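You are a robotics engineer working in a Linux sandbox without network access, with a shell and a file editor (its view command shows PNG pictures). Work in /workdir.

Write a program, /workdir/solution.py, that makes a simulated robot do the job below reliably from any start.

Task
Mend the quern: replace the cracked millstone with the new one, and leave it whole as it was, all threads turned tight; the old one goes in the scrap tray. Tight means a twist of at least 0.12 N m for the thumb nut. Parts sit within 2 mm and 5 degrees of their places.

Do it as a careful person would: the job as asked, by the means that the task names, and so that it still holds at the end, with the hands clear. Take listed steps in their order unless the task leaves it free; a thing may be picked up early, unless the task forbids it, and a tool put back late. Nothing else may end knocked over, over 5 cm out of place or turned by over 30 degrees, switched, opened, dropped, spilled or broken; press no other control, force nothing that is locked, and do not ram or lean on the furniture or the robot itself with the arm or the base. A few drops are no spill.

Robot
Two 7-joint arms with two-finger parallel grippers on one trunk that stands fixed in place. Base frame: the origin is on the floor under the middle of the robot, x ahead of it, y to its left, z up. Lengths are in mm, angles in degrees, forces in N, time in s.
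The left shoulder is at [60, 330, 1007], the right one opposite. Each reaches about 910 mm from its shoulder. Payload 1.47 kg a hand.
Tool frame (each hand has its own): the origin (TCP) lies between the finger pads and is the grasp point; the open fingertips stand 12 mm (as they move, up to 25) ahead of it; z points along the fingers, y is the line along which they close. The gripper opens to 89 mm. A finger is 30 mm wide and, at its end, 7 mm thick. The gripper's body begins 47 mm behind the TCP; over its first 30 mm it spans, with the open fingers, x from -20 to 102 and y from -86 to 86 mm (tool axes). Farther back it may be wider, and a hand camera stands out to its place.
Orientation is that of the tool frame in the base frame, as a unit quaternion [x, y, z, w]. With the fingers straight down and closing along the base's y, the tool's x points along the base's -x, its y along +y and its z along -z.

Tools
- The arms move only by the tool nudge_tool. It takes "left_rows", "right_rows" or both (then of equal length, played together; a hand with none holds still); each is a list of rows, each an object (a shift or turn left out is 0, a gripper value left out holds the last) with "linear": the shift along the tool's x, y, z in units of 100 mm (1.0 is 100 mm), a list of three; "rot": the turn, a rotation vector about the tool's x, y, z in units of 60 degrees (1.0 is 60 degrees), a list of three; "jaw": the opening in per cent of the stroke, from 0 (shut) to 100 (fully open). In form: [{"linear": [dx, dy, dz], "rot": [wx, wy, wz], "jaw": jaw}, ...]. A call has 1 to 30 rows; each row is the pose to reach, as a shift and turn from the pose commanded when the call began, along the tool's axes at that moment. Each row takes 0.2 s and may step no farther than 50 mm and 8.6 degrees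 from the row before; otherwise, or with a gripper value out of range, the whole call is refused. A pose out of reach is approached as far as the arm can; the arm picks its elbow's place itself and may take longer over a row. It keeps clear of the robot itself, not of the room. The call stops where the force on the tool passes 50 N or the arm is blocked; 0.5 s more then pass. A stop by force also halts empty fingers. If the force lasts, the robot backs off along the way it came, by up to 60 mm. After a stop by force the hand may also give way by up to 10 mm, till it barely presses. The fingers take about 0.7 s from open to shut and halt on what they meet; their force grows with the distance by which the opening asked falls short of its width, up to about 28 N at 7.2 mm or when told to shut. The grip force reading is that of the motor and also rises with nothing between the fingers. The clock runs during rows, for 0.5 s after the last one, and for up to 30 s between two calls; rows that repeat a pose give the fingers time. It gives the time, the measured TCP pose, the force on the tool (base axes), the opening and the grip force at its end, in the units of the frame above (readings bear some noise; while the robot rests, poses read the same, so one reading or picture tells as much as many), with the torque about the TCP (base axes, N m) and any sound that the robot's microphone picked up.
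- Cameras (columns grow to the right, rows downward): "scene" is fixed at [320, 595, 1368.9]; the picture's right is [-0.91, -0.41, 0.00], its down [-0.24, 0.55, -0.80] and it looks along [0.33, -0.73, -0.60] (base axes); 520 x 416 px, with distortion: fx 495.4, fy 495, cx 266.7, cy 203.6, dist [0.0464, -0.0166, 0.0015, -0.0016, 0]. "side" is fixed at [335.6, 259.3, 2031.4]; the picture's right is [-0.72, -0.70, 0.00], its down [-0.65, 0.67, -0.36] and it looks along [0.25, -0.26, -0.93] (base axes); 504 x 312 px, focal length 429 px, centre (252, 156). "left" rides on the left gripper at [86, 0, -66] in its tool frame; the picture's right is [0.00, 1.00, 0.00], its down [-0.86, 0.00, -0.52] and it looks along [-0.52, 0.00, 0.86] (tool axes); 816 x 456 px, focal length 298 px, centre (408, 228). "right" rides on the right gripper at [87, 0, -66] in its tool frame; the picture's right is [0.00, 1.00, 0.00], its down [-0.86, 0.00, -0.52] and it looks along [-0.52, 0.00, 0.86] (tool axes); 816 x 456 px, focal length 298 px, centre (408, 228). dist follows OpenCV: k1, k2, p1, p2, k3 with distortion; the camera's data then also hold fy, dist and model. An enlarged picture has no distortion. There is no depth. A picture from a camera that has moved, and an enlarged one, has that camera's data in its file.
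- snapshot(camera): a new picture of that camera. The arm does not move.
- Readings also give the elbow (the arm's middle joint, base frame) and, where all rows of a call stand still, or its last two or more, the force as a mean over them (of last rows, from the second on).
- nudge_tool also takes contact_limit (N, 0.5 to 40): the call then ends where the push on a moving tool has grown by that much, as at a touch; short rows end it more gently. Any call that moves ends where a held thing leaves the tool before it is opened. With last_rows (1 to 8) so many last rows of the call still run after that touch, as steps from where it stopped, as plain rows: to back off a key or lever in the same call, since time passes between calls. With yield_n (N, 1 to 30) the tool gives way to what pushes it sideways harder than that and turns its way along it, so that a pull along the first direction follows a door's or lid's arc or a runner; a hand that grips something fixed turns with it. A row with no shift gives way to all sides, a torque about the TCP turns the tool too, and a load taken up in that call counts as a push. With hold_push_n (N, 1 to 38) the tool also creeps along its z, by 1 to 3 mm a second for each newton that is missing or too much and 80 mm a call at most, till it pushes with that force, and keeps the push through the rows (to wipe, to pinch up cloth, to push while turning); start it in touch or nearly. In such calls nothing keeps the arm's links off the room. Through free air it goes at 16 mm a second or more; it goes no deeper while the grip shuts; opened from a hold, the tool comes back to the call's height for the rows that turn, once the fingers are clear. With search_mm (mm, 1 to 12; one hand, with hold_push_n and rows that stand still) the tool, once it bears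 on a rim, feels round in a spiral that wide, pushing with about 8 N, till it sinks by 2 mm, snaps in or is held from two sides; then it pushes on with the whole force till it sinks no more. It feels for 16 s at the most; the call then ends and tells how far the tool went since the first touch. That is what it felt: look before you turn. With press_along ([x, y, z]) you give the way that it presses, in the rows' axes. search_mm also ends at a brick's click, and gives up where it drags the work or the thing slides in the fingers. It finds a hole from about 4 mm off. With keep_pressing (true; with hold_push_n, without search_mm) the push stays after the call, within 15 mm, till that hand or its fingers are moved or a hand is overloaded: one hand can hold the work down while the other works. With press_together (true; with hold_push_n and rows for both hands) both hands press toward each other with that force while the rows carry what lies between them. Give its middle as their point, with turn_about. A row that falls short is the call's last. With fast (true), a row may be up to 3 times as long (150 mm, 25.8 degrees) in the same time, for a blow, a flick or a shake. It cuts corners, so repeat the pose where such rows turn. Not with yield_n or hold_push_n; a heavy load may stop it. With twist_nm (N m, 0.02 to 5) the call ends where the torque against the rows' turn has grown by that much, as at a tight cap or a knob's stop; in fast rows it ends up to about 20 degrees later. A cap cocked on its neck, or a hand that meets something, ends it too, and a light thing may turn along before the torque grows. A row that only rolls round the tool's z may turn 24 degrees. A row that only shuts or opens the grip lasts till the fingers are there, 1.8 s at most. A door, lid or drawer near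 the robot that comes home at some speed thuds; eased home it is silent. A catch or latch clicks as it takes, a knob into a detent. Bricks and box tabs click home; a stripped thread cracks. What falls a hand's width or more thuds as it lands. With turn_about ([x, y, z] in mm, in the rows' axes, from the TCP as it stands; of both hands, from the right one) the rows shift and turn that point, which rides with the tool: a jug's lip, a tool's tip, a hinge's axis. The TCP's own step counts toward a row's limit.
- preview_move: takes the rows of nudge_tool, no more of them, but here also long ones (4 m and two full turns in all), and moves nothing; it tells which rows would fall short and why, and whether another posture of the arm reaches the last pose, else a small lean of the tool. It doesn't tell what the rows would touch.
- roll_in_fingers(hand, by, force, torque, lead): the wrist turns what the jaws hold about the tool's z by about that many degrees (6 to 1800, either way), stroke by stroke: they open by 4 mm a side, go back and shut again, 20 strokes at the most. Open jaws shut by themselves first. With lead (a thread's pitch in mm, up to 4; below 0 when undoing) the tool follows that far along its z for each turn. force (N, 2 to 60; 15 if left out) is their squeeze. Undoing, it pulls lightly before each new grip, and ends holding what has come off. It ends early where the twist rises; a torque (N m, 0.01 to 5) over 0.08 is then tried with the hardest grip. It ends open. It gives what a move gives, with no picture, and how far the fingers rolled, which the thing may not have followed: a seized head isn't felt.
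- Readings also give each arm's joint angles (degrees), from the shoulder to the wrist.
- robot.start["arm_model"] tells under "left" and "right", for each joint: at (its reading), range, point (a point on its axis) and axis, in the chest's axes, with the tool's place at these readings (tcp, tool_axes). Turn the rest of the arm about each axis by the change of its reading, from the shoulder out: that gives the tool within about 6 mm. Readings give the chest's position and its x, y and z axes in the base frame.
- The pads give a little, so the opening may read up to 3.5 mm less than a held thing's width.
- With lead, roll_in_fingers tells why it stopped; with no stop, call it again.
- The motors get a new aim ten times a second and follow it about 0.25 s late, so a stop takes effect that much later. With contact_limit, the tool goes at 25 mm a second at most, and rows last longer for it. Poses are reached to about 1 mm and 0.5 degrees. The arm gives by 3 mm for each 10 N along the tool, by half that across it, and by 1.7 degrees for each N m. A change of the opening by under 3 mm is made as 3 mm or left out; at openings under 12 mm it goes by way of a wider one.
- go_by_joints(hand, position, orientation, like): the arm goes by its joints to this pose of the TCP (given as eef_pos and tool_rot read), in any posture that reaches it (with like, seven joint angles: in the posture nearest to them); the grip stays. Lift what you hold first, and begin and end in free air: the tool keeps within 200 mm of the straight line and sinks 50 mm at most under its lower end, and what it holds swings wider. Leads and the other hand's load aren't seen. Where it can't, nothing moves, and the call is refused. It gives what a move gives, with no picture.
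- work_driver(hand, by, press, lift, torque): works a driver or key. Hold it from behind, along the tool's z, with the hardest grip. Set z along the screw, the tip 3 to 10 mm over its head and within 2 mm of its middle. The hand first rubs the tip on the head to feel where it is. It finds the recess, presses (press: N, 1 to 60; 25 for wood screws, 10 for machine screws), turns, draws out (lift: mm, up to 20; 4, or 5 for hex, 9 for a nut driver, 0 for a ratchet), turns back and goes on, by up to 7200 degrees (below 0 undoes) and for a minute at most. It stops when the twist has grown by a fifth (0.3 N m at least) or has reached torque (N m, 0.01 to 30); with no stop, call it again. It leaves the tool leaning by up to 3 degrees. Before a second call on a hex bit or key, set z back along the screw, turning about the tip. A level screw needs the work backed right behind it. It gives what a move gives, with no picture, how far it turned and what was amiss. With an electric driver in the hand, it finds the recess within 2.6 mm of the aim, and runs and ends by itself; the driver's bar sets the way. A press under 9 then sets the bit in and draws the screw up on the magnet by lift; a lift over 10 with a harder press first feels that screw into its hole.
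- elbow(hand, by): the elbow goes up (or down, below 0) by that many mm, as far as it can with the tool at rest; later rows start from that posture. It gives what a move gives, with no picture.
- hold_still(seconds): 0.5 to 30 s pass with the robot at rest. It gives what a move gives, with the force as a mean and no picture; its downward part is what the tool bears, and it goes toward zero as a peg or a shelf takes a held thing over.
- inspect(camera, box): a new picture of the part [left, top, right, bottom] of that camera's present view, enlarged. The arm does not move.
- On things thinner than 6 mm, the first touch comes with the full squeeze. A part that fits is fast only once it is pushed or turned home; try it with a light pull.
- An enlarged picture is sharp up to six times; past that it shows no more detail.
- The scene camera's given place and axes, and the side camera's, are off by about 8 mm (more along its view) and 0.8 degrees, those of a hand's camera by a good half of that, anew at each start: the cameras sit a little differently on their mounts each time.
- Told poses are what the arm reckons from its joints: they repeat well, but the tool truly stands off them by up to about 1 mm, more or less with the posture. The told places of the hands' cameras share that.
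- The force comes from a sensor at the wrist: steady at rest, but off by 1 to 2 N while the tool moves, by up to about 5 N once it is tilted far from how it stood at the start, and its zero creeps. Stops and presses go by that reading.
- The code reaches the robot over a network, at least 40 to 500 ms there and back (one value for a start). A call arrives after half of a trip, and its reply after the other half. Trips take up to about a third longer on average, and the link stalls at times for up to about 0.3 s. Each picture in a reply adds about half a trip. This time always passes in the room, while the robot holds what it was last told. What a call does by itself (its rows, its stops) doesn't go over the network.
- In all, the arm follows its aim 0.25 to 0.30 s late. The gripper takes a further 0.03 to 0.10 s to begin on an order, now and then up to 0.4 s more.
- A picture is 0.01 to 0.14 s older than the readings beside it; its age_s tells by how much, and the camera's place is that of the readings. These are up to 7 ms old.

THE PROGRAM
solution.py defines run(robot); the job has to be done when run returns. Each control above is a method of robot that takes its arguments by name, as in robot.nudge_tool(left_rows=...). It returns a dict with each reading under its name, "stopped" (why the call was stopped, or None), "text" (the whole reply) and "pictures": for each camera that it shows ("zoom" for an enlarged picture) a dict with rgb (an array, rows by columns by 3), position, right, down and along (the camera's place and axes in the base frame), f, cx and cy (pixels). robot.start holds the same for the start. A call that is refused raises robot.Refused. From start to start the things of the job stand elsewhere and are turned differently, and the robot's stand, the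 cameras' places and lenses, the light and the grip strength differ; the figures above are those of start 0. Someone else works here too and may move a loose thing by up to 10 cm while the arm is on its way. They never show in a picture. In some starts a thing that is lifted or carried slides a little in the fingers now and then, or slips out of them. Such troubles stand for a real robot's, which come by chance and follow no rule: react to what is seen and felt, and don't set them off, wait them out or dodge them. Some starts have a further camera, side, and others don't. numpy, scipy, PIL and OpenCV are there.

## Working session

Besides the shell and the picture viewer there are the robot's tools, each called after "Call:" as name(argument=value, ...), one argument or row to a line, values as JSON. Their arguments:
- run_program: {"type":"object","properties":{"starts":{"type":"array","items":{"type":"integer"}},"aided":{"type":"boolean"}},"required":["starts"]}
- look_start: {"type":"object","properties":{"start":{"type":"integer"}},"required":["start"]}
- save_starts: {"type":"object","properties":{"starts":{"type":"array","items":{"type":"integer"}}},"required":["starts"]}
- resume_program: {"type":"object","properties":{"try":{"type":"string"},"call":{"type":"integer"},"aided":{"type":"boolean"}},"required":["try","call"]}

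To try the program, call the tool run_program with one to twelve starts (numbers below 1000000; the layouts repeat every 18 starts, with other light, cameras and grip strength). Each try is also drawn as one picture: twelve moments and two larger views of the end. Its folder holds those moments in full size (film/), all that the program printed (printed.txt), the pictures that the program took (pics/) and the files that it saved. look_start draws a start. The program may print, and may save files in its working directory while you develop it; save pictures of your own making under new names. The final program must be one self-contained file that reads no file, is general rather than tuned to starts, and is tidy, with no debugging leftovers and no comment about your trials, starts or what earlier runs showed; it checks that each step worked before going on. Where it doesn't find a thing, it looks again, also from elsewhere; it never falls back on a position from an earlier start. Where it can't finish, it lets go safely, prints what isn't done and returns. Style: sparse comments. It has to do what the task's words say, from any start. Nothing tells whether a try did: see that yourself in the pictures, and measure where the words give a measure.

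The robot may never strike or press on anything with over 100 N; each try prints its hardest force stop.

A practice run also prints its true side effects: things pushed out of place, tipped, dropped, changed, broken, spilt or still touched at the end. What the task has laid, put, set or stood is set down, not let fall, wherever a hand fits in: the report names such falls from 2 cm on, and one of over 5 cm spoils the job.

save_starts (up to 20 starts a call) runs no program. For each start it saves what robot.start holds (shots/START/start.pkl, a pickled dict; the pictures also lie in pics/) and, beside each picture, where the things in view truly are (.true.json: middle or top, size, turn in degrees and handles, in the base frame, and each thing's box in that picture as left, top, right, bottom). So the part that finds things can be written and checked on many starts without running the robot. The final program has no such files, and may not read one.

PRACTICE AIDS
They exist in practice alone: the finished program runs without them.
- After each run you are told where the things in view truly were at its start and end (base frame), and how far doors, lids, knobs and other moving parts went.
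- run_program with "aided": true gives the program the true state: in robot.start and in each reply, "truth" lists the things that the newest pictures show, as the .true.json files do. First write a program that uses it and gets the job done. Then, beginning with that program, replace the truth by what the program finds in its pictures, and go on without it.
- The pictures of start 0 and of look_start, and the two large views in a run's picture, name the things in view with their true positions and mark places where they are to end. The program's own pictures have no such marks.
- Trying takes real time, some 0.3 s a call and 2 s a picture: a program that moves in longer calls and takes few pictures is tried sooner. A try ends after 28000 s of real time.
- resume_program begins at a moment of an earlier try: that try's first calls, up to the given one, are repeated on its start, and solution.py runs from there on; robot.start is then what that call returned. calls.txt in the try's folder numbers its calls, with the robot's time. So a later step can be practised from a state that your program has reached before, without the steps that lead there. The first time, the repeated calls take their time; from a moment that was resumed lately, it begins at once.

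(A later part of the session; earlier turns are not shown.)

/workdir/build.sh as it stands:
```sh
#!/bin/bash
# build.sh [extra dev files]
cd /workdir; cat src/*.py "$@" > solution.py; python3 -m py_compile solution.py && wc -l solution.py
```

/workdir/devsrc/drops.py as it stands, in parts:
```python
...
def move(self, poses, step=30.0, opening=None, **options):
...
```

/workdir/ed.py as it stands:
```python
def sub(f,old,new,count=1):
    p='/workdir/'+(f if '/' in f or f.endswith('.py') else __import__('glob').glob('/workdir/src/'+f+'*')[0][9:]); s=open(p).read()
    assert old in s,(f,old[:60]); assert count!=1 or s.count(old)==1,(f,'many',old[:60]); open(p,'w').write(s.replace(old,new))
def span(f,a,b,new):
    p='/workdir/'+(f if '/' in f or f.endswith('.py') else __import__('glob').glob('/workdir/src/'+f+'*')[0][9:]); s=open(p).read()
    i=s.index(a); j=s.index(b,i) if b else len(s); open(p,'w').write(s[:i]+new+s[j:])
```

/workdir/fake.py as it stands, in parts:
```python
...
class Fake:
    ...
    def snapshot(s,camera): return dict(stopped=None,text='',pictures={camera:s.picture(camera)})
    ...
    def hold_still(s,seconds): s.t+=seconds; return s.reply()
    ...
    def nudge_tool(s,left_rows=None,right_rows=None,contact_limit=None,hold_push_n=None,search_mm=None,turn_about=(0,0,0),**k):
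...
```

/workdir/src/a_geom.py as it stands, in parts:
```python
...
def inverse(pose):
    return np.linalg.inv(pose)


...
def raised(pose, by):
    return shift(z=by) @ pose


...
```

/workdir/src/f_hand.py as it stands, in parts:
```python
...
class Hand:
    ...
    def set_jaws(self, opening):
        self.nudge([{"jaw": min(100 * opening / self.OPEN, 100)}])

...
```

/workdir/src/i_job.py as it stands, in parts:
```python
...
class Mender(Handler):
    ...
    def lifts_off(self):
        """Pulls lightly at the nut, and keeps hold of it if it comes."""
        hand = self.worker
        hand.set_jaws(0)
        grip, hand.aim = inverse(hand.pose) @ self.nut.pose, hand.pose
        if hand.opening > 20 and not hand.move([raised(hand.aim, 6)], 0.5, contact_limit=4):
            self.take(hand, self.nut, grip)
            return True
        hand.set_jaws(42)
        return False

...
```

Call:
resume_program(
  try="018_start18",
  call=73,
  aided=true,
)

```text
start 18: the program ran to its end; ended at 381 s after 5 calls; force stops 0; side effects: quern nut is still touched; picture: runs/020_start18/film.png
truly, at the start (base frame, mm): spice quern middle [602.0, -42.0, 794.0], turned -123.0 degrees; new millstone middle [625.0, 224.0, 764.0], turned -32.0 degrees; quern crank middle [590.0, -60.0, 851.0], turned -123.0 degrees; thumb nut middle [602.0, -42.0, 851.0], turned -123.0 degrees; cracked millstone middle [602.0, -42.0, 822.0], turned -123.0 degrees; quern scrap top [669.0, -261.0, 744.0], turned -86.0 degrees; cherry jar middle [590.0, -440.0, 777.0], turned -103.0 degrees; scrap tray middle [669.0, -261.0, 753.0], turned -86.0 degrees
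truly, at the end (base frame, mm): spice quern middle [602.0, -42.0, 794.0], turned -123.0 degrees; new millstone middle [625.0, 224.0, 764.0], turned -32.0 degrees; quern crank middle [591.0, -61.0, 851.0], turned -122.0 degrees; thumb nut middle [602.0, -42.0, 865.0], turned 64.0 degrees; cracked millstone middle [603.0, -42.0, 822.0], turned -123.0 degrees; quern scrap top [669.0, -261.0, 744.0], turned -86.0 degrees; scrap tray middle [669.0, -261.0, 753.0], turned -86.0 degrees; quern parts board middle [707.0, 206.0, 744.0], turned -77.0 degrees; quern leaflet middle [949.0, -132.0, 873.0], turned -97.0 degrees; cherry jar middle [590.0, -440.0, 777.0], turned -103.0 degrees
.501, 0.866, 0.002, 0.001]
left_force: [-0.1, -0.1, 0.2]
left_moment: [0.03, -0.01, 0.01]
left_gripper_width: 88.8
left_grasp_force: 0.0
left_joint angles: [24.7, 16.7, -50.4, 92.2, 12.9, 77.2, -147.3]
left_elbow: [182.2, 317.9, 1278.1]
right_eef_pos: [601.9, -41.7, 881.2]
right_tool_rot: [0.777, 0.629, 0.0, 0.0]
right_force: [-0.9, -0.5, 0.4]
right_moment: [0.1, -0.03, -0.01]
right_gripper_width: 27.2
right_grasp_force: 27.7
right_joint angles: [14.3, 33.5, 17.9, 86.6, -11.2, 61.6, -43.3]
right_elbow: [253.1, -263.9, 1223.9]
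right joints allow a turn about the tool's z of: [240.0, -150.0]
chest position: [0.1, 0.0, 1007.2]
up1 377.5 [602.0, -41.7, 881.4] F [0.2, -0.5, 0.8] M [0.08, 0.02, -0.02] w 27.2 stopped in row 6 (right hand): the force on the tool changed by as much as was asked; the commanded pose now lies on the row's line, as far along as the tool got
time_s: 377.5
left_eef_pos: [569.3, 500.0, 1029.9]
left_tool_rot: [-0.501, 0.866, 0.002, 0.001]
left_force: [-0.1, -0.1, 0.4]
left_moment: [0.03, -0.03, 0.01]
left_gripper_width: 88.8
left_grasp_force: 0.0
left_joint angles: [24.7, 16.7, -50.4, 92.2, 12.9, 77.2, -147.3]
left_elbow: [182.2, 317.9, 1278.1]
right_eef_pos: [602.0, -41.7, 881.4]
right_tool_rot: [0.777, 0.629, 0.001, 0.001]
right_force: [0.2, -0.5, 0.8]
right_moment: [0.08, 0.02, -0.02]
right_gripper_width: 27.2
right_grasp_force: 28.5
right_joint angles: [14.3, 33.5, 17.9, 86.6, -11.2, 61.6, -43.3]
right_elbow: [253.1, -263.9, 1223.9]
right joints allow a turn about the tool's z of: [240.0, -150.0]
chest position: [0.1, 0.0, 1007
up2 380.6 [601.9, -42.0, 887.0] F [-0.1, -0.9, 0.0] M [0.13, 0.0, -0.02] w 27.2 None
time_s: 380.6
left_eef_pos: [569.3, 500.0, 1029.9]
left_tool_rot: [-0.501, 0.866, 0.002, 0.001]
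left_force: [0.0, -0.1, 0.2]
left_moment: [0.03, -0.01, 0.02]
left_gripper_width: 88.8
left_grasp_force: 0.1
left_joint angles: [24.7, 16.7, -50.4, 92.2, 13.0, 77.2, -147.3]
left_elbow: [182.2, 317.9, 1278.1]
right_eef_pos: [601.9, -42.0, 887.0]
right_tool_rot: [0.777, 0.629, 0.0, 0.0]
right_force: [-0.1, -0.9, 0.0]
right_moment: [0.13, 0.0, -0.02]
right_gripper_width: 27.2
right_grasp_force: 27.9
right_joint angles: [14.2, 33.1, 18.0, 86.2, -11.0, 62.4, -43.4]
right_elbow: [251.9, -265.1, 1224.9]
right joints allow a turn about the tool's z of: [240.0, -150.0]
chest position: [0.1, 0.0, 1007.2]
c
[{'name': 'thumb nut', 'centre': [602.0, -42.0, 865.0], 'size': [28.0, 28.0, 24.0], 'yaw': 64.0, 'tilt': 1, 'foot_top_z': [853.0, 877.0]}]
```

```bash
cd /workdir && cat > /tmp/exp1.py <<'EOF'
import numpy as np
def run(robot):
    def show(tag, r):
        print(tag, r["time_s"], r["right_eef_pos"], "F", r["right_force"], "M", r["right_moment"], "w", r["right_gripper_width"], (r["stopped"] or "")[:30])
    show("start", robot.start)
    show("shut", robot.nudge_tool(right_rows=[{"jaw": 0}]))
    for k in range(3):
        r = robot.nudge_tool(right_rows=[{"linear": [0, 0, -0.005 * j], "rot": [0, 0, -3 * j / 60]} for j in range(1, 13)], contact_limit=4)
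        show(f"up{k}", r)
        if not r["stopped"]:
            break
    r = robot.snapshot(camera="right")
    print([t for t in r.get("truth") if "nut" in t["name"]])
EOF
cp /tmp/exp1.py solution.py
```

```text
(no output)
```

Call:
resume_program(
  try="018_start18",
  call=73,
  aided=true,
)

```text
start 18: the program ran to its end; ended at 379 s after 4 calls; force stops 0; side effects: quern nut is still touched; picture: runs/021_start18/film.png
truly, at the start (base frame, mm): spice quern middle [602.0, -42.0, 794.0], turned -123.0 degrees; new millstone middle [625.0, 224.0, 764.0], turned -32.0 degrees; quern crank middle [590.0, -60.0, 851.0], turned -123.0 degrees; thumb nut middle [602.0, -42.0, 851.0], turned -123.0 degrees; cracked millstone middle [602.0, -42.0, 822.0], turned -123.0 degrees; quern scrap top [669.0, -261.0, 744.0], turned -86.0 degrees; cherry jar middle [590.0, -440.0, 777.0], turned -103.0 degrees; scrap tray middle [669.0, -261.0, 753.0], turned -86.0 degrees
truly, at the end (base frame, mm): spice quern middle [602.0, -42.0, 794.0], turned -123.0 degrees; new millstone middle [625.0, 224.0, 764.0], turned -32.0 degrees; quern crank middle [591.0, -61.0, 851.0], turned -123.0 degrees; thumb nut middle [601.0, -42.0, 865.0], turned 99.0 degrees; cracked millstone middle [602.0, -42.0, 822.0], turned -123.0 degrees; quern scrap top [669.0, -261.0, 744.0], turned -86.0 degrees; scrap tray middle [669.0, -261.0, 753.0], turned -86.0 degrees; quern parts board middle [707.0, 206.0, 744.0], turned -77.0 degrees; quern leaflet middle [949.0, -132.0, 873.0], turned -97.0 degrees; cherry jar middle [590.0, -440.0, 777.0], turned -103.0 degrees
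start 372.7 [602.3, -42.2, 881.2] F [-0.3, -0.7, 0.6] M [0.11, -0.05, 0.0] w 41.6 
shut 374.0 [601.9, -41.7, 881.2] F [-1.3, -0.1, 0.4] M [0.06, -0.04, -0.02] w 27.2 
up0 376.0 [602.3, -42.7, 881.7] F [-0.2, -0.3, 0.2] M [0.05, -0.04, -0.03] w 28.0 stopped in row 7 (right hand):
up1 379.1 [602.0, -42.6, 887.4] F [0.0, -0.3, -0.2] M [0.04, -0.01, 0.0] w 28.0 
[{'name': 'thumb nut', 'centre': [601.0, -42.0, 865.0], 'size': [28.0, 28.0, 24.0], 'yaw': 99.0, 'tilt': 0, 'foot_top_z': [853.0, 877.0]}]
```

```bash
cd /workdir && cat > /tmp/exp1.py <<'EOF'
import numpy as np
def run(robot):
    def show(tag, r):
        print(tag, r["time_s"], r["right_eef_pos"], "F", r["right_force"], "M", r["right_moment"], "w", r["right_gripper_width"], (r["stopped"] or "")[:30])
    show("start", robot.start)
    show("shut", robot.nudge_tool(right_rows=[{"jaw": 0}]))
    for k in range(3):
        r = robot.nudge_tool(right_rows=[{"linear": [0, 0, -0.005 * j]} for j in range(1, 13)], contact_limit=8)
        show(f"up{k}", r)
        if not r["stopped"]:
            break
    r = robot.snapshot(camera="right")
    print([t for t in r.get("truth") if "nut" in t["name"] or "spice" in t["name"]])
EOF
cp /tmp/exp1.py solution.py
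```

```text
(no output)
```

Call:
resume_program(
  try="018_start18",
  call=73,
  aided=true,
)

```text
start 18: the program ran to its end; ended at 377 s after 3 calls; force stops 0; side effects: quern nut is still touched; picture: runs/022_start18/film.png
truly, at the start (base frame, mm): spice quern middle [602.0, -42.0, 794.0], turned -123.0 degrees; new millstone middle [625.0, 224.0, 764.0], turned -32.0 degrees; quern crank middle [590.0, -60.0, 851.0], turned -123.0 degrees; thumb nut middle [602.0, -42.0, 851.0], turned -123.0 degrees; cracked millstone middle [602.0, -42.0, 822.0], turned -123.0 degrees; quern scrap top [669.0, -261.0, 744.0], turned -86.0 degrees; cherry jar middle [590.0, -440.0, 777.0], turned -103.0 degrees; scrap tray middle [669.0, -261.0, 753.0], turned -86.0 degrees
truly, at the end (base frame, mm): spice quern middle [602.0, -42.0, 794.0], turned -123.0 degrees; new millstone middle [625.0, 224.0, 764.0], turned -32.0 degrees; quern crank middle [591.0, -61.0, 851.0], turned -123.0 degrees; thumb nut middle [602.0, -42.0, 864.0], turned 64.0 degrees; cracked millstone middle [602.0, -42.0, 822.0], turned -123.0 degrees; quern scrap top [669.0, -261.0, 744.0], turned -86.0 degrees; scrap tray middle [669.0, -261.0, 753.0], turned -86.0 degrees; quern parts board middle [707.0, 206.0, 744.0], turned -77.0 degrees; quern leaflet middle [949.0, -132.0, 873.0], turned -97.0 degrees; cherry jar middle [590.0, -440.0, 777.0], turned -103.0 degrees
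start 372.7 [602.3, -42.2, 881.2] F [-0.3, -0.7, 0.6] M [0.11, -0.05, 0.0] w 41.6 
shut 374.0 [601.9, -41.7, 881.2] F [-1.3, -0.1, 0.4] M [0.06, -0.04, -0.02] w 27.2 
up0 377.0 [602.2, -41.8, 886.8] F [-0.3, -0.4, -0.4] M [0.07, -0.05, -0.02] w 27.2 
[{'name': 'spice quern', 'centre': [602.0, -42.0, 794.0], 'size': [136.0, 136.0, 109.0], 'yaw': -123.0, 'tilt': 0, 'foot_top_z': [740.0, 849.0]}, {'name': 'thumb nut', 'centre': [602.0, -42.0, 864.0], 'size': [28.0, 28.0, 24.0], 'yaw': 64.0, 'tilt': 0, 'foot_top_z': [852.0, 876.0]}]
```

```bash
cd /workdir && cat > /tmp/exp1.py <<'EOF'
import numpy as np
def run(robot):
    def show(tag, r):
        print(tag, r["time_s"], r["right_eef_pos"], "F", r["right_force"], "M", r["right_moment"], "w", r["right_gripper_width"], (r["stopped"] or "")[:30])
    show("start", robot.start)
    show("shut", robot.nudge_tool(right_rows=[{"jaw": 0}]))
    show("in", robot.nudge_tool(right_rows=[{"rot": [0, 0, 8 * j / 60]} for j in range(1, 26)], hold_push_n=4))
    show("still", robot.hold_still(seconds=0.6))
    for k in range(7):
        r = robot.nudge_tool(right_rows=[{"linear": [0, 0, -0.015]}] * 4)
        show(f"up{k}", r)
    r = robot.snapshot(camera="right")
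    print([t for t in r.get("truth") if "nut" in t["name"] or "spice" in t["name"]])
EOF
cp /tmp/exp1.py solution.py
```

```text
(no output)
```

Call:
resume_program(
  try="018_start18",
  call=73,
  aided=true,
)

```text
start 18: the program ran to its end; ended at 391 s after 11 calls; force stops 0; side effects: quern nut is still touched; picture: runs/023_start18/film.png
truly, at the start (base frame, mm): spice quern middle [602.0, -42.0, 794.0], turned -123.0 degrees; new millstone middle [625.0, 224.0, 764.0], turned -32.0 degrees; quern crank middle [590.0, -60.0, 851.0], turned -123.0 degrees; thumb nut middle [602.0, -42.0, 851.0], turned -123.0 degrees; cracked millstone middle [602.0, -42.0, 822.0], turned -123.0 degrees; quern scrap top [669.0, -261.0, 744.0], turned -86.0 degrees; cherry jar middle [590.0, -440.0, 777.0], turned -103.0 degrees; scrap tray middle [669.0, -261.0, 753.0], turned -86.0 degrees
truly, at the end (base frame, mm): spice quern middle [602.0, -42.0, 795.0], turned -122.0 degrees; new millstone middle [625.0, 224.0, 764.0], turned -32.0 degrees; quern crank middle [590.0, -61.0, 851.0], turned -123.0 degrees; thumb nut middle [602.0, -42.0, 858.0], turned -136.0 degrees; cracked millstone middle [602.0, -42.0, 822.0], turned -123.0 degrees; quern scrap top [669.0, -261.0, 744.0], turned -86.0 degrees; scrap tray middle [669.0, -261.0, 753.0], turned -86.0 degrees; quern parts board middle [707.0, 206.0, 744.0], turned -77.0 degrees; quern leaflet middle [949.0, -132.0, 873.0], turned -97.0 degrees; cherry jar middle [590.0, -440.0, 777.0], turned -103.0 degrees
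start 372.7 [602.3, -42.2, 881.2] F [-0.3, -0.7, 0.6] M [0.11, -0.05, 0.0] w 41.6 
shut 374.0 [601.9, -41.7, 881.2] F [-1.3, -0.1, 0.4] M [0.06, -0.04, -0.02] w 27.2 
in 379.6 [602.0, -41.8, 880.5] F [-1.8, -0.8, 3.9] M [0.1, 0.1, 0.01] w 27.2 
still 380.8 [602.0, -41.8, 880.5] F [-1.8, -0.8, 3.7] M [0.09, 0.09, 0.01] w 27.2 
up0 382.3 [602.0, -41.8, 880.5] F [-0.5, -0.4, 3.2] M [0.09, 0.04, -0.03] w 27.2 
up1 383.7 [602.0, -41.8, 880.5] F [0.2, -0.3, 1.1] M [0.11, 0.0, -0.03] w 27.2 
up2 385.2 [602.0, -41.8, 880.5] F [1.1, 0.0, -4.2] M [0.12, 0.0, -0.03] w 27.2 
up3 386.6 [602.0, -41.8, 880.5] F [0.7, 0.0, -7.3] M [0.1, -0.01, -0.03] w 27.2 
up4 388.1 [602.0, -41.8, 880.5] F [1.1, 0.4, -12.9] M [0.1, -0.03, -0.04] w 27.2 
up5 389.5 [602.0, -41.8, 880.5] F [1.5, 1.0, -14.7] M [0.12, -0.08, -0.04] w 27.2 
up6 391.0 [601.9, -41.9, 880.6] F [2.4, 1.3, -17.3] M [0.17, -0.11, -0.02] w 27.2 
[{'name': 'spice quern', 'centre': [602.0, -42.0, 795.0], 'size': [136.0, 136.0, 109.0], 'yaw': -122.0, 'tilt': 0, 'foot_top_z': [740.0, 849.0]}, {'name': 'thumb nut', 'centre': [602.0, -42.0, 858.0], 'size': [28.0, 28.0, 24.0], 'yaw': -136.0, 'tilt': 0, 'foot_top_z': [846.0, 870.0]}]
```

```bash
cd /workdir && python3 - <<'EOF'
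from ed import *
sub('i', '''        """Pulls lightly at the nut, and keeps hold of it if it comes."""
        hand = self.worker
        hand.set_jaws(0)
        grip, hand.aim = inverse(hand.pose) @ self.nut.pose, hand.pose
        if hand.opening > 20 and not hand.move([raised(hand.aim, 6)], 0.5, contact_limit=4):
''', '''        """Pulls at the nut with about half the quern's weight, and keeps hold of it if it comes."""
        hand = self.worker
        hand.set_jaws(0)
        grip, hand.aim, goal = inverse(hand.pose) @ self.nut.pose, hand.pose, raised(hand.pose, 6)
        if hand.opening > 20 and not all(hand.move([goal], 0.5, contact_limit=8) for _ in range(3)):
''')
EOF
sed -n 44,70p src/i_job.py; cat ff.sh; ./build.sh devsrc/debug.py; timeout 560 env N=12 ./ff.sh "4 0 0 0" "9 0.02 0.003 3" "1 0 0 0" "14 0.02 0.003 1" 2>&1 | tail -60 | cut -c1-220
```

```text
        return self.on_spindle[self.nut][0] - SHOULDER

    def lifts_off(self):
        """Pulls at the nut with about half the quern's weight, and keeps hold of it if it comes."""
        hand = self.worker
        hand.set_jaws(0)
        grip, hand.aim, goal = inverse(hand.pose) @ self.nut.pose, hand.pose, raised(hand.pose, 6)
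        if hand.opening > 20 and not all(hand.move([goal], 0.5, contact_limit=8) for _ in range(3)):
            self.take(hand, self.nut, grip)
            return True
        hand.set_jaws(42)
        return False

    def unscrew(self):
        hand = self.worker
        for _ in range(10):
            left = THREAD_LENGTH - self.surround_nut()
            if left < 0.6 and self.lifts_off():
                return
            grip = inverse(hand.pose) @ self.nut.pose
            hand.roll(-float(np.clip(360 * (left + 0.6) / THREAD_PITCH, 200, 1800)))
            if hand.opening < 33:
                if hand.opening < 20:
                    raise Again("the fingers lost the thumb nut")
                return self.take(hand, self.nut, grip)
        raise Failed("the thumb nut doesn't come off")

#!/bin/bash
# ff.sh "start slip move seed" ...
export OMP_NUM_THREADS=1 OPENBLAS_NUM_THREADS=1; cd /workdir
printf '%s\n' "$@" | xargs -P2 -I{} sh -c 'python3 fake.py {} 2>&1 | grep -v "^Done" | sed "s/np\.\(True\|False\)_/\1/g; s/np.float64//g" | cut -c1-200 | tail -${N:-14} > /tmp/ff_$$.txt; echo "--- {}"; cat /tmp/ff_$$.txt'
1691 solution.py
--- 4 0 0 0
VERDICT 4 OK {'new': True, 'crank': True, 'nut': True, 'old': True, 'yaw': (-0.1), 't': 591}
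--- 1 0 0 0
VERDICT 1 OK {'new': True, 'crank': True, 'nut': True, 'old': True, 'yaw': (-0.0), 't': 509}
--- 9 0.02 0.003 3
   [78] MOVED new
   [317] SLIP crank
   [317] crank fell -43, tilt 90 -> 80
Trying again: the crank slipped out of the fingers.
   [417] SLIP nut
   [417] nut fell 35, tilt 0 -> 0
Trying again: the thumb nut slipped out of the fingers.
VERDICT 9 OK {'new': True, 'crank': True, 'nut': True, 'old': True, 'yaw': (-0.1), 't': 602}
--- 14 0.02 0.003 1
   [292] SLIP new
   [292] new fell 3, tilt 180 -> 157
Trying again: the new stone slipped out of the fingers.
   [348] new fell -0, tilt 98 -> 90
   [381] new fell -0, tilt 90 -> 90
   [499] SLIP nut
Trying again: the thumb nut slipped out of the fingers.
VERDICT 14 OK {'new': True, 'crank': True, 'nut': True, 'old': True, 'yaw': (-0.2), 't': 682}
```

```bash
cd /workdir && cat src/a_geom.py src/b_shapes.py src/c_parts.py src/e_table.py
```

```text
"""Mend the quern: swap its cracked millstone for the new one.

Things are placed by fitting edge models to the hand cameras' pictures. The hand that reaches
the quern works on it; the other one passes on what lies beyond its reach. Units: mm, degrees, N.
"""
from contextlib import suppress
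from functools import lru_cache
from itertools import product

import cv2
import numpy as np
from scipy import ndimage
from scipy.optimize import least_squares
from scipy.spatial.transform import Rotation

cv2.setNumThreads(1)
UP = np.array([0.0, 0.0, 1.0])


class Failed(Exception):
    """The job can't go on."""


    """A step went wrong and has to begin anew."""


class Blocked(Again):
    """Something unforeseen was in the way."""


class OutOfReach(Again):
    """The arm fell short."""


# ---------------------------------------------------------------- poses (4 x 4 matrices)

def shift(x=0.0, y=0.0, z=0.0):
    pose = np.eye(4)
    pose[:3, 3] = x, y, z
    return pose


def turn(x=0.0, y=0.0, z=0.0):
    pose = np.eye(4)
    pose[:3, :3] = cv2.Rodrigues(np.radians([x, y, z]))[0]
    return pose


def inverse(pose):
    return np.linalg.inv(pose)


def apply(pose, points):
    return np.asarray(points) @ pose[:3, :3].T + pose[:3, 3]


def unit(vectors):
    return vectors / np.maximum(np.linalg.norm(vectors, axis=-1, keepdims=True), 1e-9)


def wrap(angle, period=360.0):
    return (angle + period / 2) % period - period / 2


def yaw_of(pose):
    return np.degrees(np.arctan2(-pose[0, 1], pose[1, 1]))


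def tilt_of(pose):
    return np.degrees(np.arccos(np.clip(pose[2, 2], -1, 1)))


def apart(a, b):
    return np.linalg.norm(a[:2, 3] - b[:2, 3])


def raised(pose, by):
    return shift(z=by) @ pose


def rotation_vector(pose):
    return Rotation.from_matrix(pose[:3, :3]).as_rotvec(degrees=True)


def angle_between(a, b):
    return np.linalg.norm(rotation_vector(inverse(a) @ b))


def standing(x, y, z, yaw=0.0):
    return shift(x, y, z) @ turn(z=yaw)


def pointing_down(x, y, z, yaw, pitch=0.0):
    """Tool pose; a positive pitch lifts the camera's side and steepens its view."""
    return standing(x, y, z, yaw) @ turn(y=pitch) @ turn(y=180)


# ---------------------------------------------------------------- shapes

def polygon(sides, start=0.0):
    angles = np.radians(start + np.arange(sides) * 360 / sides)
    return np.stack([np.cos(angles), np.sin(angles)], 1)


def rectangle(half_x, half_y):
    return np.array([[1, 1], [-1, 1], [-1, -1], [1, -1]]) * [half_x, half_y]


def rounded(half_x, half_y, radius):
    arc = polygon(16)[:5] * radius + [half_x - radius, half_y - radius]
    return np.vstack([arc, arc[::-1] * [-1, 1], -arc, arc[::-1] * [1, -1]])


def rings(outline, profile, centre):
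    return np.array([np.c_[outline * scale + centre, np.full(len(outline), z)] for scale, z in profile])


def stretch(planes, points, eye, skin):
    """The shares of the ways from the points to the eye at which they enter and leave a convex body."""
    normals, offsets = planes
    room = offsets + skin - points @ normals.T
    rate = (eye - points) @ normals.T + 1e-9
    return np.where(rate < 0, room / rate, 0).max(1), np.where(rate > 0, room / rate, 1).min(1)


class Shape:
    """Convex solids, hollows in them and flat marks, with sample points along their edges."""

    def __init__(self, spacing=1.5):
        self.spacing = spacing
        self.solids, self.corners, self.hollows, self.floors = [], [], {}, {}
        self.edges = np.zeros((0, 4, 3))    # point, direction and the normals of both faces
        self.sharp = np.zeros(0, bool)

    def add_edges(self, starts, ends, normals_a, normals_b, sharp):
        lengths = np.linalg.norm(ends - starts, axis=1)
        counts = np.maximum(np.round(lengths / self.spacing), 1).astype(int)
        rows = np.stack(np.broadcast_arrays(starts, unit(ends - starts), normals_a, normals_b), 1).repeat(counts, 0)
        way = np.concatenate([(np.arange(count) + 0.5) * length / count for count, length in zip(counts, lengths)])
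        rows[:, 0] += way[:, None] * rows[:, 1]
        self.edges = np.vstack([self.edges, rows])
        self.sharp = np.r_[self.sharp, np.full(len(rows), sharp)]

    def add_walls(self, ring, facing, bottom):
        after = np.roll(ring, -1, 1)
        sides = unit(np.cross(after[:-1] - ring[:-1], ring[1:] - ring[:-1]))
        faces = [bottom * UP, *(facing * sides), UP]
        for k in range(len(ring)):
            self.add_edges(ring[k], after[k], faces[k], faces[k + 1], True)
        for k, side in enumerate(facing * sides):
            self.add_edges(ring[k], ring[k + 1], side, np.roll(side, 1, 0), ring.shape[1] <= 6)
        normals = np.vstack([-UP, UP, *sides])
        return normals, (normals * np.vstack([ring[0, 0], ring[-1, 0], *ring[:-1]])).sum(1)

    def solid(self, outline, profile, centre=(0, 0)):
        """The outline, scaled along a profile of (scale, z) from the bottom up."""
        ring = rings(outline, profile, centre)
        self.solids.append(self.add_walls(ring, 1, -1))
        self.corners.append(ring.reshape(-1, 3))
        return self

    def hollow(self, outline, profile, through=True):
        ring, last = rings(outline, profile, (0, 0)), len(self.solids) - 1
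        normals, offsets = self.add_walls(ring, -1, -1 if through else 1)
        offsets[:2] += 50 * through, 50
        self.hollows[last] = normals, offsets
        if not through:
            self.floors[last] = ring[0]
        return self

    def mark(self, outline, scale, z, centre=(0, 0), facing=1):
        ring = rings(outline, [(scale, z)], centre)[0]
        self.add_edges(ring, np.roll(ring, -1, 0), facing * UP, facing * UP, True)
        return self

    def hides(self, points, eye):
        hidden = np.zeros(len(points), bool)
        for k, planes in enumerate(self.solids):
            enter, leave = stretch(planes, points, eye, -0.2)
            hit = enter < leave
            if k in self.hollows:
                first, last = stretch(self.hollows[k], points, eye, 0.2)
                hit &= (first > enter) | (last < leave)
            hidden |= hit
        return hidden

    def seen_edges(self, eye):
        sight = eye - self.edges[:, 0]
        front_a = (self.edges[:, 2] * sight).sum(1) > 0
        front_b = (self.edges[:, 3] * sight).sum(1) > 0
        index = np.flatnonzero((front_a != front_b) | (self.sharp & front_a))
        return index[~self.hides(self.edges[index, 0], eye)]

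    def depth(self, points):
        """About how far the points lie inside (below 0: outside)."""
        def within(planes):
            return (planes[1] - points @ planes[0].T).min(1)
        return np.max([np.minimum(within(planes), -within(self.hollows[k])) if k in self.hollows else within(planes)
                       for k, planes in enumerate(self.solids)], 0)


ROUND, SMALL, HEX = polygon(40), polygon(20), polygon(6, 30)


# ---------------------------------------------------------------- the quern, the tray and the hand

BED_TOP, STONE_TOP, SHOULDER, SPINDLE_TOP, NUT_TOP = 66.0, 90.0, 99.0, 109.0, 123.0
TRAY_FLOOR, BOARD_TOP = 4.0, 8.0
THREAD_PITCH, THREAD_LENGTH, NUT_TORQUE = 1.25, 8.0, 0.2


def base_shape(shape):
    shape.solid(ROUND, [(68, 0), (68, 16), (55.7, 20)])
    shape.solid(ROUND, [(55.7, 20), (55.7, 55)]).hollow(ROUND, [(51.8, 46), (51.8, 55)], through=False)
    shape.solid(ROUND, [(29, 46), (29, BED_TOP)]).solid(SMALL, [(5, BED_TOP), (5, SHOULDER)])
    return shape.solid(SMALL, [(4, SHOULDER), (4, SPINDLE_TOP - 1), (3, SPINDLE_TOP)])


def stone_shape(shape, z=0.0):
    shape.solid(ROUND, [(29, z), (29, z + 24)]).solid(HEX, [(10.4, z + 24), (10.4, z + 32)])
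    shape.mark(SMALL, 5.4, z + 32).mark(SMALL, 5.4, z, facing=-1)
    return shape.mark(SMALL, 3.9, z + 24, (0, 21)).mark(SMALL, 3.9, z + 24, (0, -21))


def crank_shape(shape, z=0.0):
    shape.solid(ROUND, [(16.6, z), (16.6, z + 8)]).hollow(HEX, [(10.85, z), (10.85, z + 8)])
    shape.solid(rectangle(20.6, 6.6), [(1, z), (1, z + 7)], (34.6, 0))
    return shape.solid(SMALL, [(6, z + 7), (8.5, z + 13.5), (8.5, z + 38), (5, z + 42.6)], (49, 0))


def nut_shape(shape, z=0.0):
    shape.solid(SMALL, [(13, z), (13, z + 3.1), (12.3, z + 4)]).solid(SMALL, [(10, z + 4), (10, z + 11)])
    return shape.solid(polygon(12), [(14, z + 11), (14, z + 22), (12, z + 24)]).mark(SMALL, 4.2, z, facing=-1)


def tray_shape(shape):
    shape.solid(rounded(65, 60, 14), [(0.97, 0), (1, 26)])
    shape.hollow(rounded(62, 57, 11), [(0.97, TRAY_FLOOR), (1, 26)], through=False)
    rim = shape.edges[:, 0, 2] > 25.9    # its other edges are lost in shadows
    shape.edges, shape.sharp = shape.edges[rim], shape.sharp[rim]
    return shape


WHOLE_QUERN = nut_shape(crank_shape(stone_shape(base_shape(Shape()), BED_TOP), STONE_TOP), SHOULDER)

# r, b and g are log(red / green), log(blue / green) and log(green), less those of the table.
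COLOURS = {
    "table": lambda r, b, g: (r < 0.05) & (abs(b + 0.1) < 0.2) & (g > -1.7),
    "board": lambda r, b, g: (abs(r - 0.2) < 0.15) & (b - g / 2 < -0.08) & (b > -0.8),
    "grey": lambda r, b, g: (abs(r - 0.17) < 0.11) & (b - g / 2 > -0.08) & (g > -0.9),
    "white": lambda r, b, g: (abs(r - 0.12) < 0.08) & (b - g / 2 > -0.08) & (g > -0.3) & (b > -0.03),
    "dark": lambda r, b, g: (r > 0.05) & (abs(g + 1.45) < 0.85),
    "brown": lambda r, b, g: (abs(r - 0.44) < 0.18) & (abs(b + 0.5) < 0.24) & (abs(g + 0.75) < 0.9),
    "brass": lambda r, b, g: (abs(r - 0.5) < 0.4) & (b < -0.9),
    "red": lambda r, b, g: (r > 0.85) & (b > -0.6),
}


class Thing:
    """Its colour shows in a patch of this radius about the middle; it repeats every period degrees."""

    def __init__(self, name, shape, colour, middle, radius, period, seat=None, grips=()):
        self.name, self.shape, self.colour = name, shape, colour
        self.middle, self.radius, self.period = np.array(middle, float), radius, period
        self.seat, self.grips = seat, grips
        self.corners = np.vstack(shape.corners)
        self.pose, self.last_seen = None, np.zeros(3)

    @property
    def centre(self):
        return apply(self.pose, self.middle)


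def fingertip(opening):
    """How far the fingertips stand ahead of the TCP."""
    return np.sqrt(55 ** 2 - (opening / 2 - 8.9) ** 2) - 30


def finger_boxes(opening):
    tip, inner = fingertip(opening), opening / 2
    return [((-x, x), (side * (inner + near), side * (inner + far)), (tip - back, tip - front))
            for side in (-1, 1)
            for x, near, far, back, front in [(15, 0.8, 7.8, 40, 0), (15, 0.8, 12.8, 70, 18), (19, 3, 38, 90, 41)]]


def finger_shape(opening):
    shape = Shape(spacing=50)
    for x, y, z in finger_boxes(opening):
        shape.solid(rectangle(x[1] + 0.5, np.ptp(y) / 2), [(1, z[0]), (1, z[1] + 0.5)], (0, np.mean(y)))
    return shape


@lru_cache(maxsize=64)
def hand_points(opening):
    """Points on the fingers, the gripper's body and its camera, in the tool frame."""
    body = [((-22, 22), (-50, 50), (-77, -47)), ((-38, 38), (-55, 55), (-220, -77)),
            ((-52, -30), (-20, 20), (-130, -85)), ((70, 112), (-22, 22), (-95, -54)),
            ((30, 80), (-10, 10), (-130, -75))]
    points = []
    for box in finger_boxes(opening) + body:
        lines = [np.linspace(a, b, int(abs(b - a) / (4 if box[2][1] > -20 else 8)) + 2) for a, b in box]
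        block = np.stack(np.meshgrid(*lines), -1).reshape(-1, 3)
        points.append(block[((block == block.min(0)) | (block == block.max(0))).sum(1) >= 2 - (box[2][1] > -60)])
    return np.vstack(points)


# ---------------------------------------------------------------- the table

def disc(radius):
    size = int(radius)
    return (np.hypot(*np.mgrid[-size:size + 1, -size:size + 1]) <= radius).astype(np.uint8)


def flat_grid(step, centre, *radii):
    points = grid(step, *radii, 0)
    return points.reshape(2 * round(radii[0] / step) + 1, -1, 3) + [centre[0], centre[1], 0]


def table_height(views):
    """The level at which two views show the same pattern; the things on the table raise it a little."""
    cells, levels, costs = flat_grid(6, (650, 0), 300, 700), np.arange(600, 900, 4.0), []
    layers = [np.dstack([view.tints, view.clear_of()]).astype(np.float32) for view in views]
    for z in levels:
        first, second = (sample(layer, view.project(cells + z * UP)) for view, layer in zip(views, layers))
        gaps = (first - second)[(first[..., 3] > 0.99) & (second[..., 3] > 0.99), :3]
        costs.append(np.minimum(np.abs(gaps - np.median(gaps, 0)) @ [1, 0.5, 0], 0.1).mean())
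    return levels[np.argmin(ndimage.gaussian_filter1d(costs, 1.5) - ndimage.gaussian_filter1d(costs, 15))] - 10


def table_tint(view, z):
    """The commonest colour ahead of the robot."""
    points = grid(8, 200, 450, 0) + [600, 0, z]
    tints = sample(view.tints, view.project(points[~view.hidden(points)]))
    tint = np.median(tints, 0)
    for _ in range(4):
        gaps = np.linalg.norm((tints - tint) * [1, 0.5, 0.1], axis=1)
        tint = np.median(tints[gaps <= np.quantile(gaps, 0.4)], 0)
    return tint


def patches(views, thing, centre, radii, heights, ceiling=None):
    """Points where the views agree on a patch of the thing's colour and size, best first."""
    cells = flat_grid(thing.radius / 4, centre, *radii)
    inner, ring = disc(3.7).astype(np.float32), (disc(7.5) - np.pad(disc(5.5), 2)).astype(np.float32)
    layers = [np.dstack([view.coloured(thing.colour), ~(view.coloured("table") | view.coloured("board")),
                         np.ones(view.image.shape[:2])]) * view.clear_of()[..., None] for view in views]
    best, level = np.zeros((2,) + cells.shape[:2])
    for z in heights:
        total, weight = 0, 0.3
        for view, layer in zip(views, layers):
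            flat = sample(layer.astype(np.float32), view.project(cells + z * UP))
            within, around = (cv2.filter2D(flat, -1, kernel / kernel.sum()) for kernel in (inner, ring))
            clutter = (0.7 * around[..., 0] + 0.3 * around[..., 1]) / (around[..., 2] + 0.02)
            total, weight = total + within[..., 0] * (1 - clutter), weight + within[..., 2]
        score = total / weight * (True if ceiling is None else z <= ceiling(cells))
        best, level = np.maximum(best, score), np.where(score > best, z, level)
    best = cv2.GaussianBlur(best, (0, 0), 1)
    peaks = np.argwhere((best == ndimage.maximum_filter(best, 11)) & (best > 0.08))
    return [cells[i, j] + level[i, j] * UP for i, j in sorted(peaks, key=lambda peak: -best[tuple(peak)])]


class Table:
    """Where the table is bare, and how high things stand on it."""
    CELL = 2.5

    def __init__(self, z):
        self.z = z
        self.cells = flat_grid(self.CELL, (620, 0), 400, 800)
        self.bare = self.top = np.zeros(self.cells.shape[:2], bool)
        self.clutter = np.zeros(self.cells.shape[:2], np.float32)

    def chart(self, views, known):
        seen = False
        for view in views:
            clear = view.clear_of(known)
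            layers = np.dstack([view.coloured("table") & view.clear_of(), view.coloured("board") & clear, clear])
            seen = seen | (sample(layers.astype(np.float32), view.project(self.cells + self.z * UP)) > 0.5)
        bare, board = (cv2.morphologyEx(seen[..., k].astype(np.uint8), cv2.MORPH_OPEN, disc(size))
                       for k, size in ((0, 2), (1, 6)))
        labels = ndimage.label(bare)[0]
        sizes = np.bincount(labels.ravel())[1:]
        self.bare = np.isin(labels, 1 + np.flatnonzero(sizes > sizes.max() / 20))
        hull = cv2.convexHull(np.argwhere(self.bare)[:, ::-1].astype(np.int32))
        self.top = cv2.fillConvexPoly(np.zeros_like(bare), hull, 1) > 0
        nearest = ndimage.distance_transform_edt(~seen.any(-1), return_distances=False, return_indices=True)
        unknown = (seen[..., 2] & ~seen[..., 0] & (board == 0))[tuple(nearest)] & self.top
        unknown &= self.heights(known, clutter=0) < self.z + 1
        unknown = cv2.morphologyEx(unknown.astype(np.uint8), cv2.MORPH_OPEN, disc(4)) > 0
        self.clutter = np.maximum(self.guess_heights(unknown), BOARD_TOP * (board > bare) * self.top)

    def guess_heights(self, mask):
        """Unknown things are taken to rise away from the robot, the higher the bulkier they are."""
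        cells = np.cumsum(mask, 0)
        run = self.CELL * (cells - np.maximum.accumulate(cells * ~mask, 0))
        labels, count = ndimage.label(mask)
        bulk = ndimage.maximum(self.distance(mask), labels, np.arange(count + 1))[labels]
        heights = np.minimum(70 + 1.5 * ndimage.maximum_filter1d(run, 29, 1), 50 + 2.5 * bulk)
        return cv2.dilate(np.minimum(heights, 280) * mask, disc(2))

    def sloping_clutter(self, point):
        """The clutter if what stands beside the point leans away from it, as a leaflet does."""
        away = np.linalg.norm((self.cells - point)[..., :2], axis=2)
        slope = np.maximum(1.8 * (self.distance(self.clutter > 20) - 5), 3 * (away - 45))
        return np.where(self.clutter > 20, np.clip(slope, 0, self.clutter), self.clutter)

    def distance(self, mask):
        return cv2.distanceTransform(mask.astype(np.uint8), cv2.DIST_L2, 5) * self.CELL

    def index(self, points):
        index = np.round((points[..., :2] - self.cells[0, 0, :2]) / self.CELL).astype(np.int32)
        return np.clip(index, 0, np.array(self.bare.shape, np.int32) - 1)

    def heights(self, known, margin=0.0, clutter=None):
        """The height of what stands in each cell or within the margin of it."""
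        heights = np.full(self.bare.shape, self.z + (self.clutter if clutter is None else clutter), np.float32)
        for shape, pose in known:
            for k, corners in enumerate(shape.corners):
                layer = np.zeros_like(heights)
                for points in [corners] + ([shape.floors[k]] if k in shape.floors else []):
                    points = apply(pose, points)
                    cv2.fillConvexPoly(layer, cv2.convexHull(self.index(points)[:, ::-1].copy()), points[:, 2].max())
                heights = np.maximum(heights, layer)
        return cv2.dilate(heights, disc(margin / self.CELL))

    def at(self, layer, points):
        index = self.index(points)
        return layer[index[..., 0], index[..., 1]]

    def clearance(self, heights, points):
        return (points[:, 2] - self.at(heights, points)).min()
```

```bash
cd /workdir && cat src/g_scene.py
```

```text
# ---------------------------------------------------------------- knowing where things are

class Bench:
    """The things on the table, and the hands' ways to find them and to move among them."""

    def __init__(self, robot):
        self.robot = robot
        self.hands = [Hand(robot, "right"), Hand(robot, "left")]
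        stone, stone_grips, crank_grips = stone_shape(Shape()), [(0, 0, 13)], [(0, 0, 4), (49, 0, 27)]
        self.quern = Thing("quern", base_shape(Shape()), "dark", (0, 0, 30), 66, 1)
        self.tray = Thing("scrap tray", tray_shape(Shape(3)), "white", (0, 0, 15), 62, 180)
        self.old = Thing("cracked stone", stone, "brown", (0, 0, 15), 30, 180, BED_TOP, stone_grips)
        self.new = Thing("new stone", stone, "grey", (0, 0, 15), 30, 180, BED_TOP, stone_grips)
        self.crank = Thing("crank", crank_shape(Shape()), "red", (3, 0, 4), 13, 360, STONE_TOP, crank_grips)
        self.nut = Thing("thumb nut", nut_shape(Shape(1)), "brass", (0, 0, 13), 16, 30, SHOULDER, [(0, 0, 18)])
        self.things = [self.quern, self.tray, self.old, self.new, self.crank, self.nut]
        self.on_spindle = {self.old: (BED_TOP, 0), self.crank: (STONE_TOP, 0), self.nut: (SHOULDER, 0)}
        self.table, self.crank_yaw, self.botched = None, None, []

    @property
    def worker(self):
        return self.hands[0]

    def known(self, *left_out):
        return [(thing.shape, thing.pose) for thing in self.things if thing.pose is not None and thing not in left_out]

    def screens(self, view, thing):
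        """What may hide the thing in this view."""
        return self.known(thing) + view.load

    def place(self, thing, pose):
        """Notes a thing's pose (None: unknown); what is on the spindle goes with the quern."""
        if pose is not None and (not thing.grips or (tilt_of(pose) < 4 and pose[2, 3] < self.table.z + 2.5)):
            pose = standing(*pose[:2, 3], self.table.z, yaw_of(pose))
        if thing.pose is not None:
            thing.last_seen = thing.centre
        thing.pose = pose
        if thing is self.quern:
            for part, (height, yaw) in self.on_spindle.items():
                part.pose = None if pose is None else standing(*pose[:2, 3], self.table.z + height, yaw)

    def threaded(self, pose):
        """Whether a part in this pose has the spindle through it."""
        return (self.quern.pose is not None and apart(pose, self.quern.pose) < 3.5 and tilt_of(pose) < 10
                and pose[2, 3] < self.table.z + SPINDLE_TOP)

    def release(self, hand):
        part, hand.part = hand.part, None
        self.place(part, hand.pose @ hand.grip)
        if self.threaded(part.pose):
            self.on_spindle[part] = part.pose[2, 3] - self.table.z, yaw_of(part.pose)
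        hand.set_jaws(hand.width + 14)
        hand.aim = hand.pose

    def choose_worker(self, quern, part=None):
        """The work on the quern falls to a hand that reaches it, and if possible the part too."""
        def trouble(hand):
            return hand.awkward(quern[:3, 3] + 150 * UP), 0 if part is None else hand.awkward(part[:3, 3]), hand.sign

        if not any(hand.part for hand in self.hands):
            self.hands.sort(key=trouble)

    # moving

    def travel(self, hand, goal, opening=None):
        """Goes to the goal, or as near above it as is clear. What is held is carried low."""
        self.make_way(hand)
        self.cross(hand, goal, opening)

    def make_way(self, hand):
        self.withdraw(self.hands[hand is self.hands[0]])

    def go_near(self, hand, goal):
        with suppress(OutOfReach):
            self.travel(hand, hand.pulled_in(goal), None if hand.part else Hand.OPEN)

    def withdraw(self, hand):
        home = pointing_down(570, hand.sign * 500, self.table.z + 290, hand.sign * 60)
        for _ in range(3):
            if apart(hand.pose, home) > 40:
                with suppress(OutOfReach):
                    self.cross(hand, home)
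        if apart(hand.pose, home) > 150:
            raise OutOfReach(f"the {hand.side} arm can't draw back")
        if (hand.twisted() or hand.fell_short) and not hand.part:
            hand.untwist(home)

    def get_ready(self, hand):
        self.make_way(hand)
        if hand.twisted() or hand.fell_short:
            self.withdraw(hand)

    def cross(self, hand, goal, opening=None):
        points = [hand_points(round(width)) for width in (hand.opening, opening) if width is not None]
        if hand.part:
            points.append(apply(hand.grip, hand.part.shape.edges[::2, 0]))
        points, step = np.vstack(points), 18 if hand.part else 36
        heights = self.table.heights(self.known(), margin=10)
        poses = [hand.aim] + hand.route([goal], step)
        levels = np.array([pose[2, 3] for pose in poses])
        lost = any(thing.pose is None and thing is not hand.part for thing in self.things)
        least = levels + (40 if lost else 10) - [self.table.clearance(heights, apply(pose, points)) for pose in poses]
        if apart(hand.aim, goal) > 60:
            lowest = levels - [apply(pose, points)[:, 2].min() for pose in poses]
            least[1:-1] = np.maximum(least, self.table.z + lowest + (32 if hand.part else 150))[1:-1]
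            least[0] = max(least[0], min(levels[0] + 60 * (not hand.part), least[1]))
        first, last = (raised(poses[k], max(least[k] - levels[k], 0)) for k in (0, -1))
        least[[0, -1]] = first[2, 3], last[2, 3]
        wide = ndimage.maximum_filter1d(least if hand.part else np.maximum(least, levels), 3)
        arch = np.minimum(np.maximum.accumulate(wide), np.maximum.accumulate(wide[::-1])[::-1])
        limit = max(hand.overreach(first), hand.overreach(last), 0)
        poses = [hand.pulled_in(raised(pose, lift), limit) for pose, lift in zip(poses, arch - levels)]
        if hand.part and first[2, 3] > levels[0] + 3 and hand.move([first], 5, contact_limit=12):
            name = hand.part.name
            self.release(hand)
            raise Again(f"the {name} doesn't come free")
        if opening is not None and first[2, 3] > levels[0] + 3:
            hand.move([first])
        hand.move([first, *poses, last], step + 1, opening)

    # looking

    def get_bearings(self):
        """Finds the quern and the table's height, and calibrates both hand cameras on the quern."""
        views = [View(self.robot.start["pictures"][hand.side], hand) for hand in self.hands]
        for attempt in range(4):
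            self.table = Table(table_height(views))
            for view in views:
                view.hand.table_tint = table_tint(view, self.table.z)
            for point in patches(views, self.quern, (600, 0), (250, 450), [self.table.z + 25])[:3]:
                guess = standing(point[0], point[1], self.table.z)
                self.choose_worker(guess)
                if self.worker.overreach(pointing_down(*point + 120 * UP, 0)) < 30 and self.calibrate_on(guess):
                    return
            for hand in self.hands:
                self.cross(hand, pointing_down(400 + 40 * attempt, hand.sign * 220, self.table.z + 330, 0))
            views = [hand.look() for hand in self.hands]
        raise Failed("the quern wasn't found")

    def circle(self, hand, pose):
        """Sightings of the whole quern from five sides, or None if it isn't there or was moved meanwhile."""
        sightings = []
        self.get_ready(hand)
        for k, (height, roll, x, y) in enumerate([(270, 20, -30, 0), (200, 20, 0, 30), (215, 110, 25, -25),
                                                  (195, 200, -25, 0), (215, 290, 0, -30)]):
            self.go_near(hand, standing(*pose[:3, 3], hand.sign * roll) @ pointing_down(x, y, height, 0))
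            view = hand.look(pose[:3, 3] + 60 * UP, 85 if k else 130)
            before, pose = pose, sight_quern(view, pose)
            if match([view], WHOLE_QUERN, pose) < 0.42 or (k and apart(before, pose) > 25):
                return None
            sightings.append((view.told, inverse(view.camera) @ pose))
        return sightings

    def calibrate_on(self, guess):
        worker, helper = self.hands
        sightings = self.circle(worker, guess)
        if not sightings:
            return False
        pose = calibrate(worker, sightings)
        top = pointing_down(*pose[:2, 3], pose[2, 3] + NUT_TOP + fingertip(0), worker.sign * 200)
        self.travel(worker, raised(top, 22), 0)
        worker.set_jaws(0)
        touched = worker.feel(raised(top, -14), 2.5)
        z = worker.pose[2, 3] - NUT_TOP - fingertip(0)
        worker.move([raised(top, 50)])
        if not touched or abs(z - pose[2, 3]) > 14:
            return False
        self.table = Table(z)
        pose = calibrate(worker, sightings, z)
        sightings = self.circle(helper, pose)
        if not sightings:
            return False
        calibrate(helper, sightings, z)
        self.on_spindle = {part: (part.seat, yaw_of(pose)) for part in self.on_spindle}
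        self.place(self.quern, pose)
        return True

    def survey(self, attempt=0):
        """Wide views of the table; notes it if the quern or the tray has been moved."""
        hand, views = self.worker, []
        x, y = (580, 0) if self.quern.pose is None else self.quern.pose[:2, 3]
        for dx, dy, roll in [[(-160, 230, 10), (-160, -170, 10), (0, -60, 90)],
                             [(40, 260, 90), (40, -150, 270), (-200, 0, 10)],
                             [(-100, -220, 300), (-100, 330, 70), (60, 0, 180)]][attempt % 3]:
            pose = pointing_down(max(x + dx, 390), y + hand.sign * dy, self.table.z + 310, hand.sign * roll, 10)
            self.go_near(hand, pose)
            views.append(hand.look())
        for thing in (self.quern, self.tray):
            if thing.pose is not None and match(views, thing.shape, thing.pose, self.screens(views[0], thing), 2) < 0.3:
                self.place(thing, None)
        self.table.chart(views, self.known())
        return views

    def ceiling(self, cells):
        return self.table.at(self.table.heights(self.known(), margin=25, clutter=0), cells) + 45

    def find(self, *things):
        """Searches the whole table for these things, and for the quern and the tray if they are missing."""
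        for attempt in range(4):
            views = self.survey(attempt)
            wanted = [thing for thing in dict.fromkeys((self.quern, self.tray) + things) if thing.pose is None]
            for thing in wanted:
                heights = self.table.z + (np.arange(5, 150, 10) if thing.grips else thing.middle[2:])
                points = patches(views, thing, (600, 0), (320, 700), heights, self.ceiling)
                points = [point for point in points if self.table.at(self.table.top, point)][:8]
                for point in sorted(points, key=lambda point: np.hypot(*(point - thing.last_seen)[:2]) > 130)[:3]:
                    if thing.pose is None:
                        self.examine(thing, point, attempt)
            self.table.chart(views, self.known())
            missing = [thing.name for thing in wanted if thing.pose is None]
            if not missing:
                return
        raise Failed(f"the {' and the '.join(missing)} can't be found")

    def examine(self, thing, point, attempt=0):
        """Takes two close views of the place and notes the thing's pose if it is there."""
        over = pointing_down(*point + (55 + thing.radius) * UP, 0)
        hand = min(self.hands, key=lambda hand: (not hand.part, hand.awkward(over[:3, 3])))
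        if hand.overreach(over) > 90 + 30 * attempt:
            return
        views = []
        for roll in (30, 120) if attempt % 2 == 0 else (290, 200):
            self.go_near(hand, over @ turn(z=-hand.sign * roll))
            views.append(hand.look(point, thing.radius + 48))
        heights = point[2] + (np.arange(-28, 29, 4) if thing.grips else np.zeros(1))
        closer = patches(views, thing, point, (2.5 * thing.radius,) * 2, heights)[:1] if thing.grips else []
        for near in closer + [point]:
            pose, quality = recognise(views, thing, near, self.screens(views[0], thing), self.table.z)
            if quality > 0.45 and self.possible(thing, pose):
                self.place(thing, pose)
                if thing is self.nut and self.threaded(pose):
                    self.on_spindle[thing] = pose[2, 3] - self.table.z, 0
                return

    def possible(self, thing, pose):
        points = apply(pose, thing.shape.edges[::5, 0])
        return points[:, 2].min() > self.table.z - 5 and all(
            shape.depth(apply(inverse(at), points)).max() < 4 for shape, at in self.known(thing))

    def confirm(self, view, thing):
        """Refines a thing's pose from the view; it has to be about where it was."""
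        others, shape = self.screens(view, thing), thing.shape
        if thing in self.on_spindle:
            pose = scan([view], shape, spins(thing.pose, thing.period), grid(1, 0, 0, 12), 1, others)[0]
            pose = refine([view], shape, pose, [0.3, 0.3, 3, 0.3, 0.3, 8], others)
        else:
            pose = scan([view], shape, [thing.pose], grid(2, 16, 16, 0), 1.5, others)[0]
            pose = refine([view], shape, pose, [5, 5, 0.05, 0.05, 0.05, min(thing.period / 20, 8)], others)
        if match([view], shape, pose, others, 0.6) < 0.4:
            self.on_spindle.pop(thing, None)
            self.place(thing, None)
            raise Again(f"the {thing.name} isn't where it was")
        if thing in self.on_spindle:
            self.on_spindle[thing] = pose[2, 3] - self.table.z, yaw_of(pose)
        self.place(thing, pose)

    def confirm_quern(self, hand):
        view = hand.look(self.quern.pose[:3, 3] + 85 * UP, 72)
        if hand.part:
            self.measure_grip(view)
        self.confirm(view, self.quern)
        return view

    def measure_grip(self, view):
        """Finds how the held part sits in the fingers."""
        hand, part = view.hand, view.hand.part
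        pivot = shift(z=apply(hand.grip, part.grips[0])[2])
        poses = [view.tool @ pivot @ turn(y=lean) @ inverse(pivot) @ hand.grip for lean in (0, -9, 9, -18, 18)]
        poses = poses[:1] + scan([view], part.shape, poses, grid(1.5, 9, 0, 14) @ view.tool[:3, :3].T, 1.2, keep=5)
        poses = [refine([view], part.shape, pose, [4, 0.5, 4, 1.5, 6, 8], (), part.middle, view.tool) for pose in poses]
        pose = max(poses, key=lambda pose: match([view], part.shape, pose))
        axis = view.tool[:3, :3] @ hand.grip[:3, 2]
        bend = np.cross(pose[:3, 2], axis)
        if np.linalg.norm(bend) < np.radians(2.5):
            pose = shift(*pose[:3, 3]) @ turn(*np.degrees(bend)) @ shift(*-pose[:3, 3]) @ pose
            pose = refine([view], part.shape, pose, [4, 0.5, 4, 0.01, 0.01, 8], (), part.middle, view.tool)
        hand.sure = match([view], part.shape, pose) > 0.38
        if hand.sure:
            hand.grip = inverse(view.tool) @ pose
```

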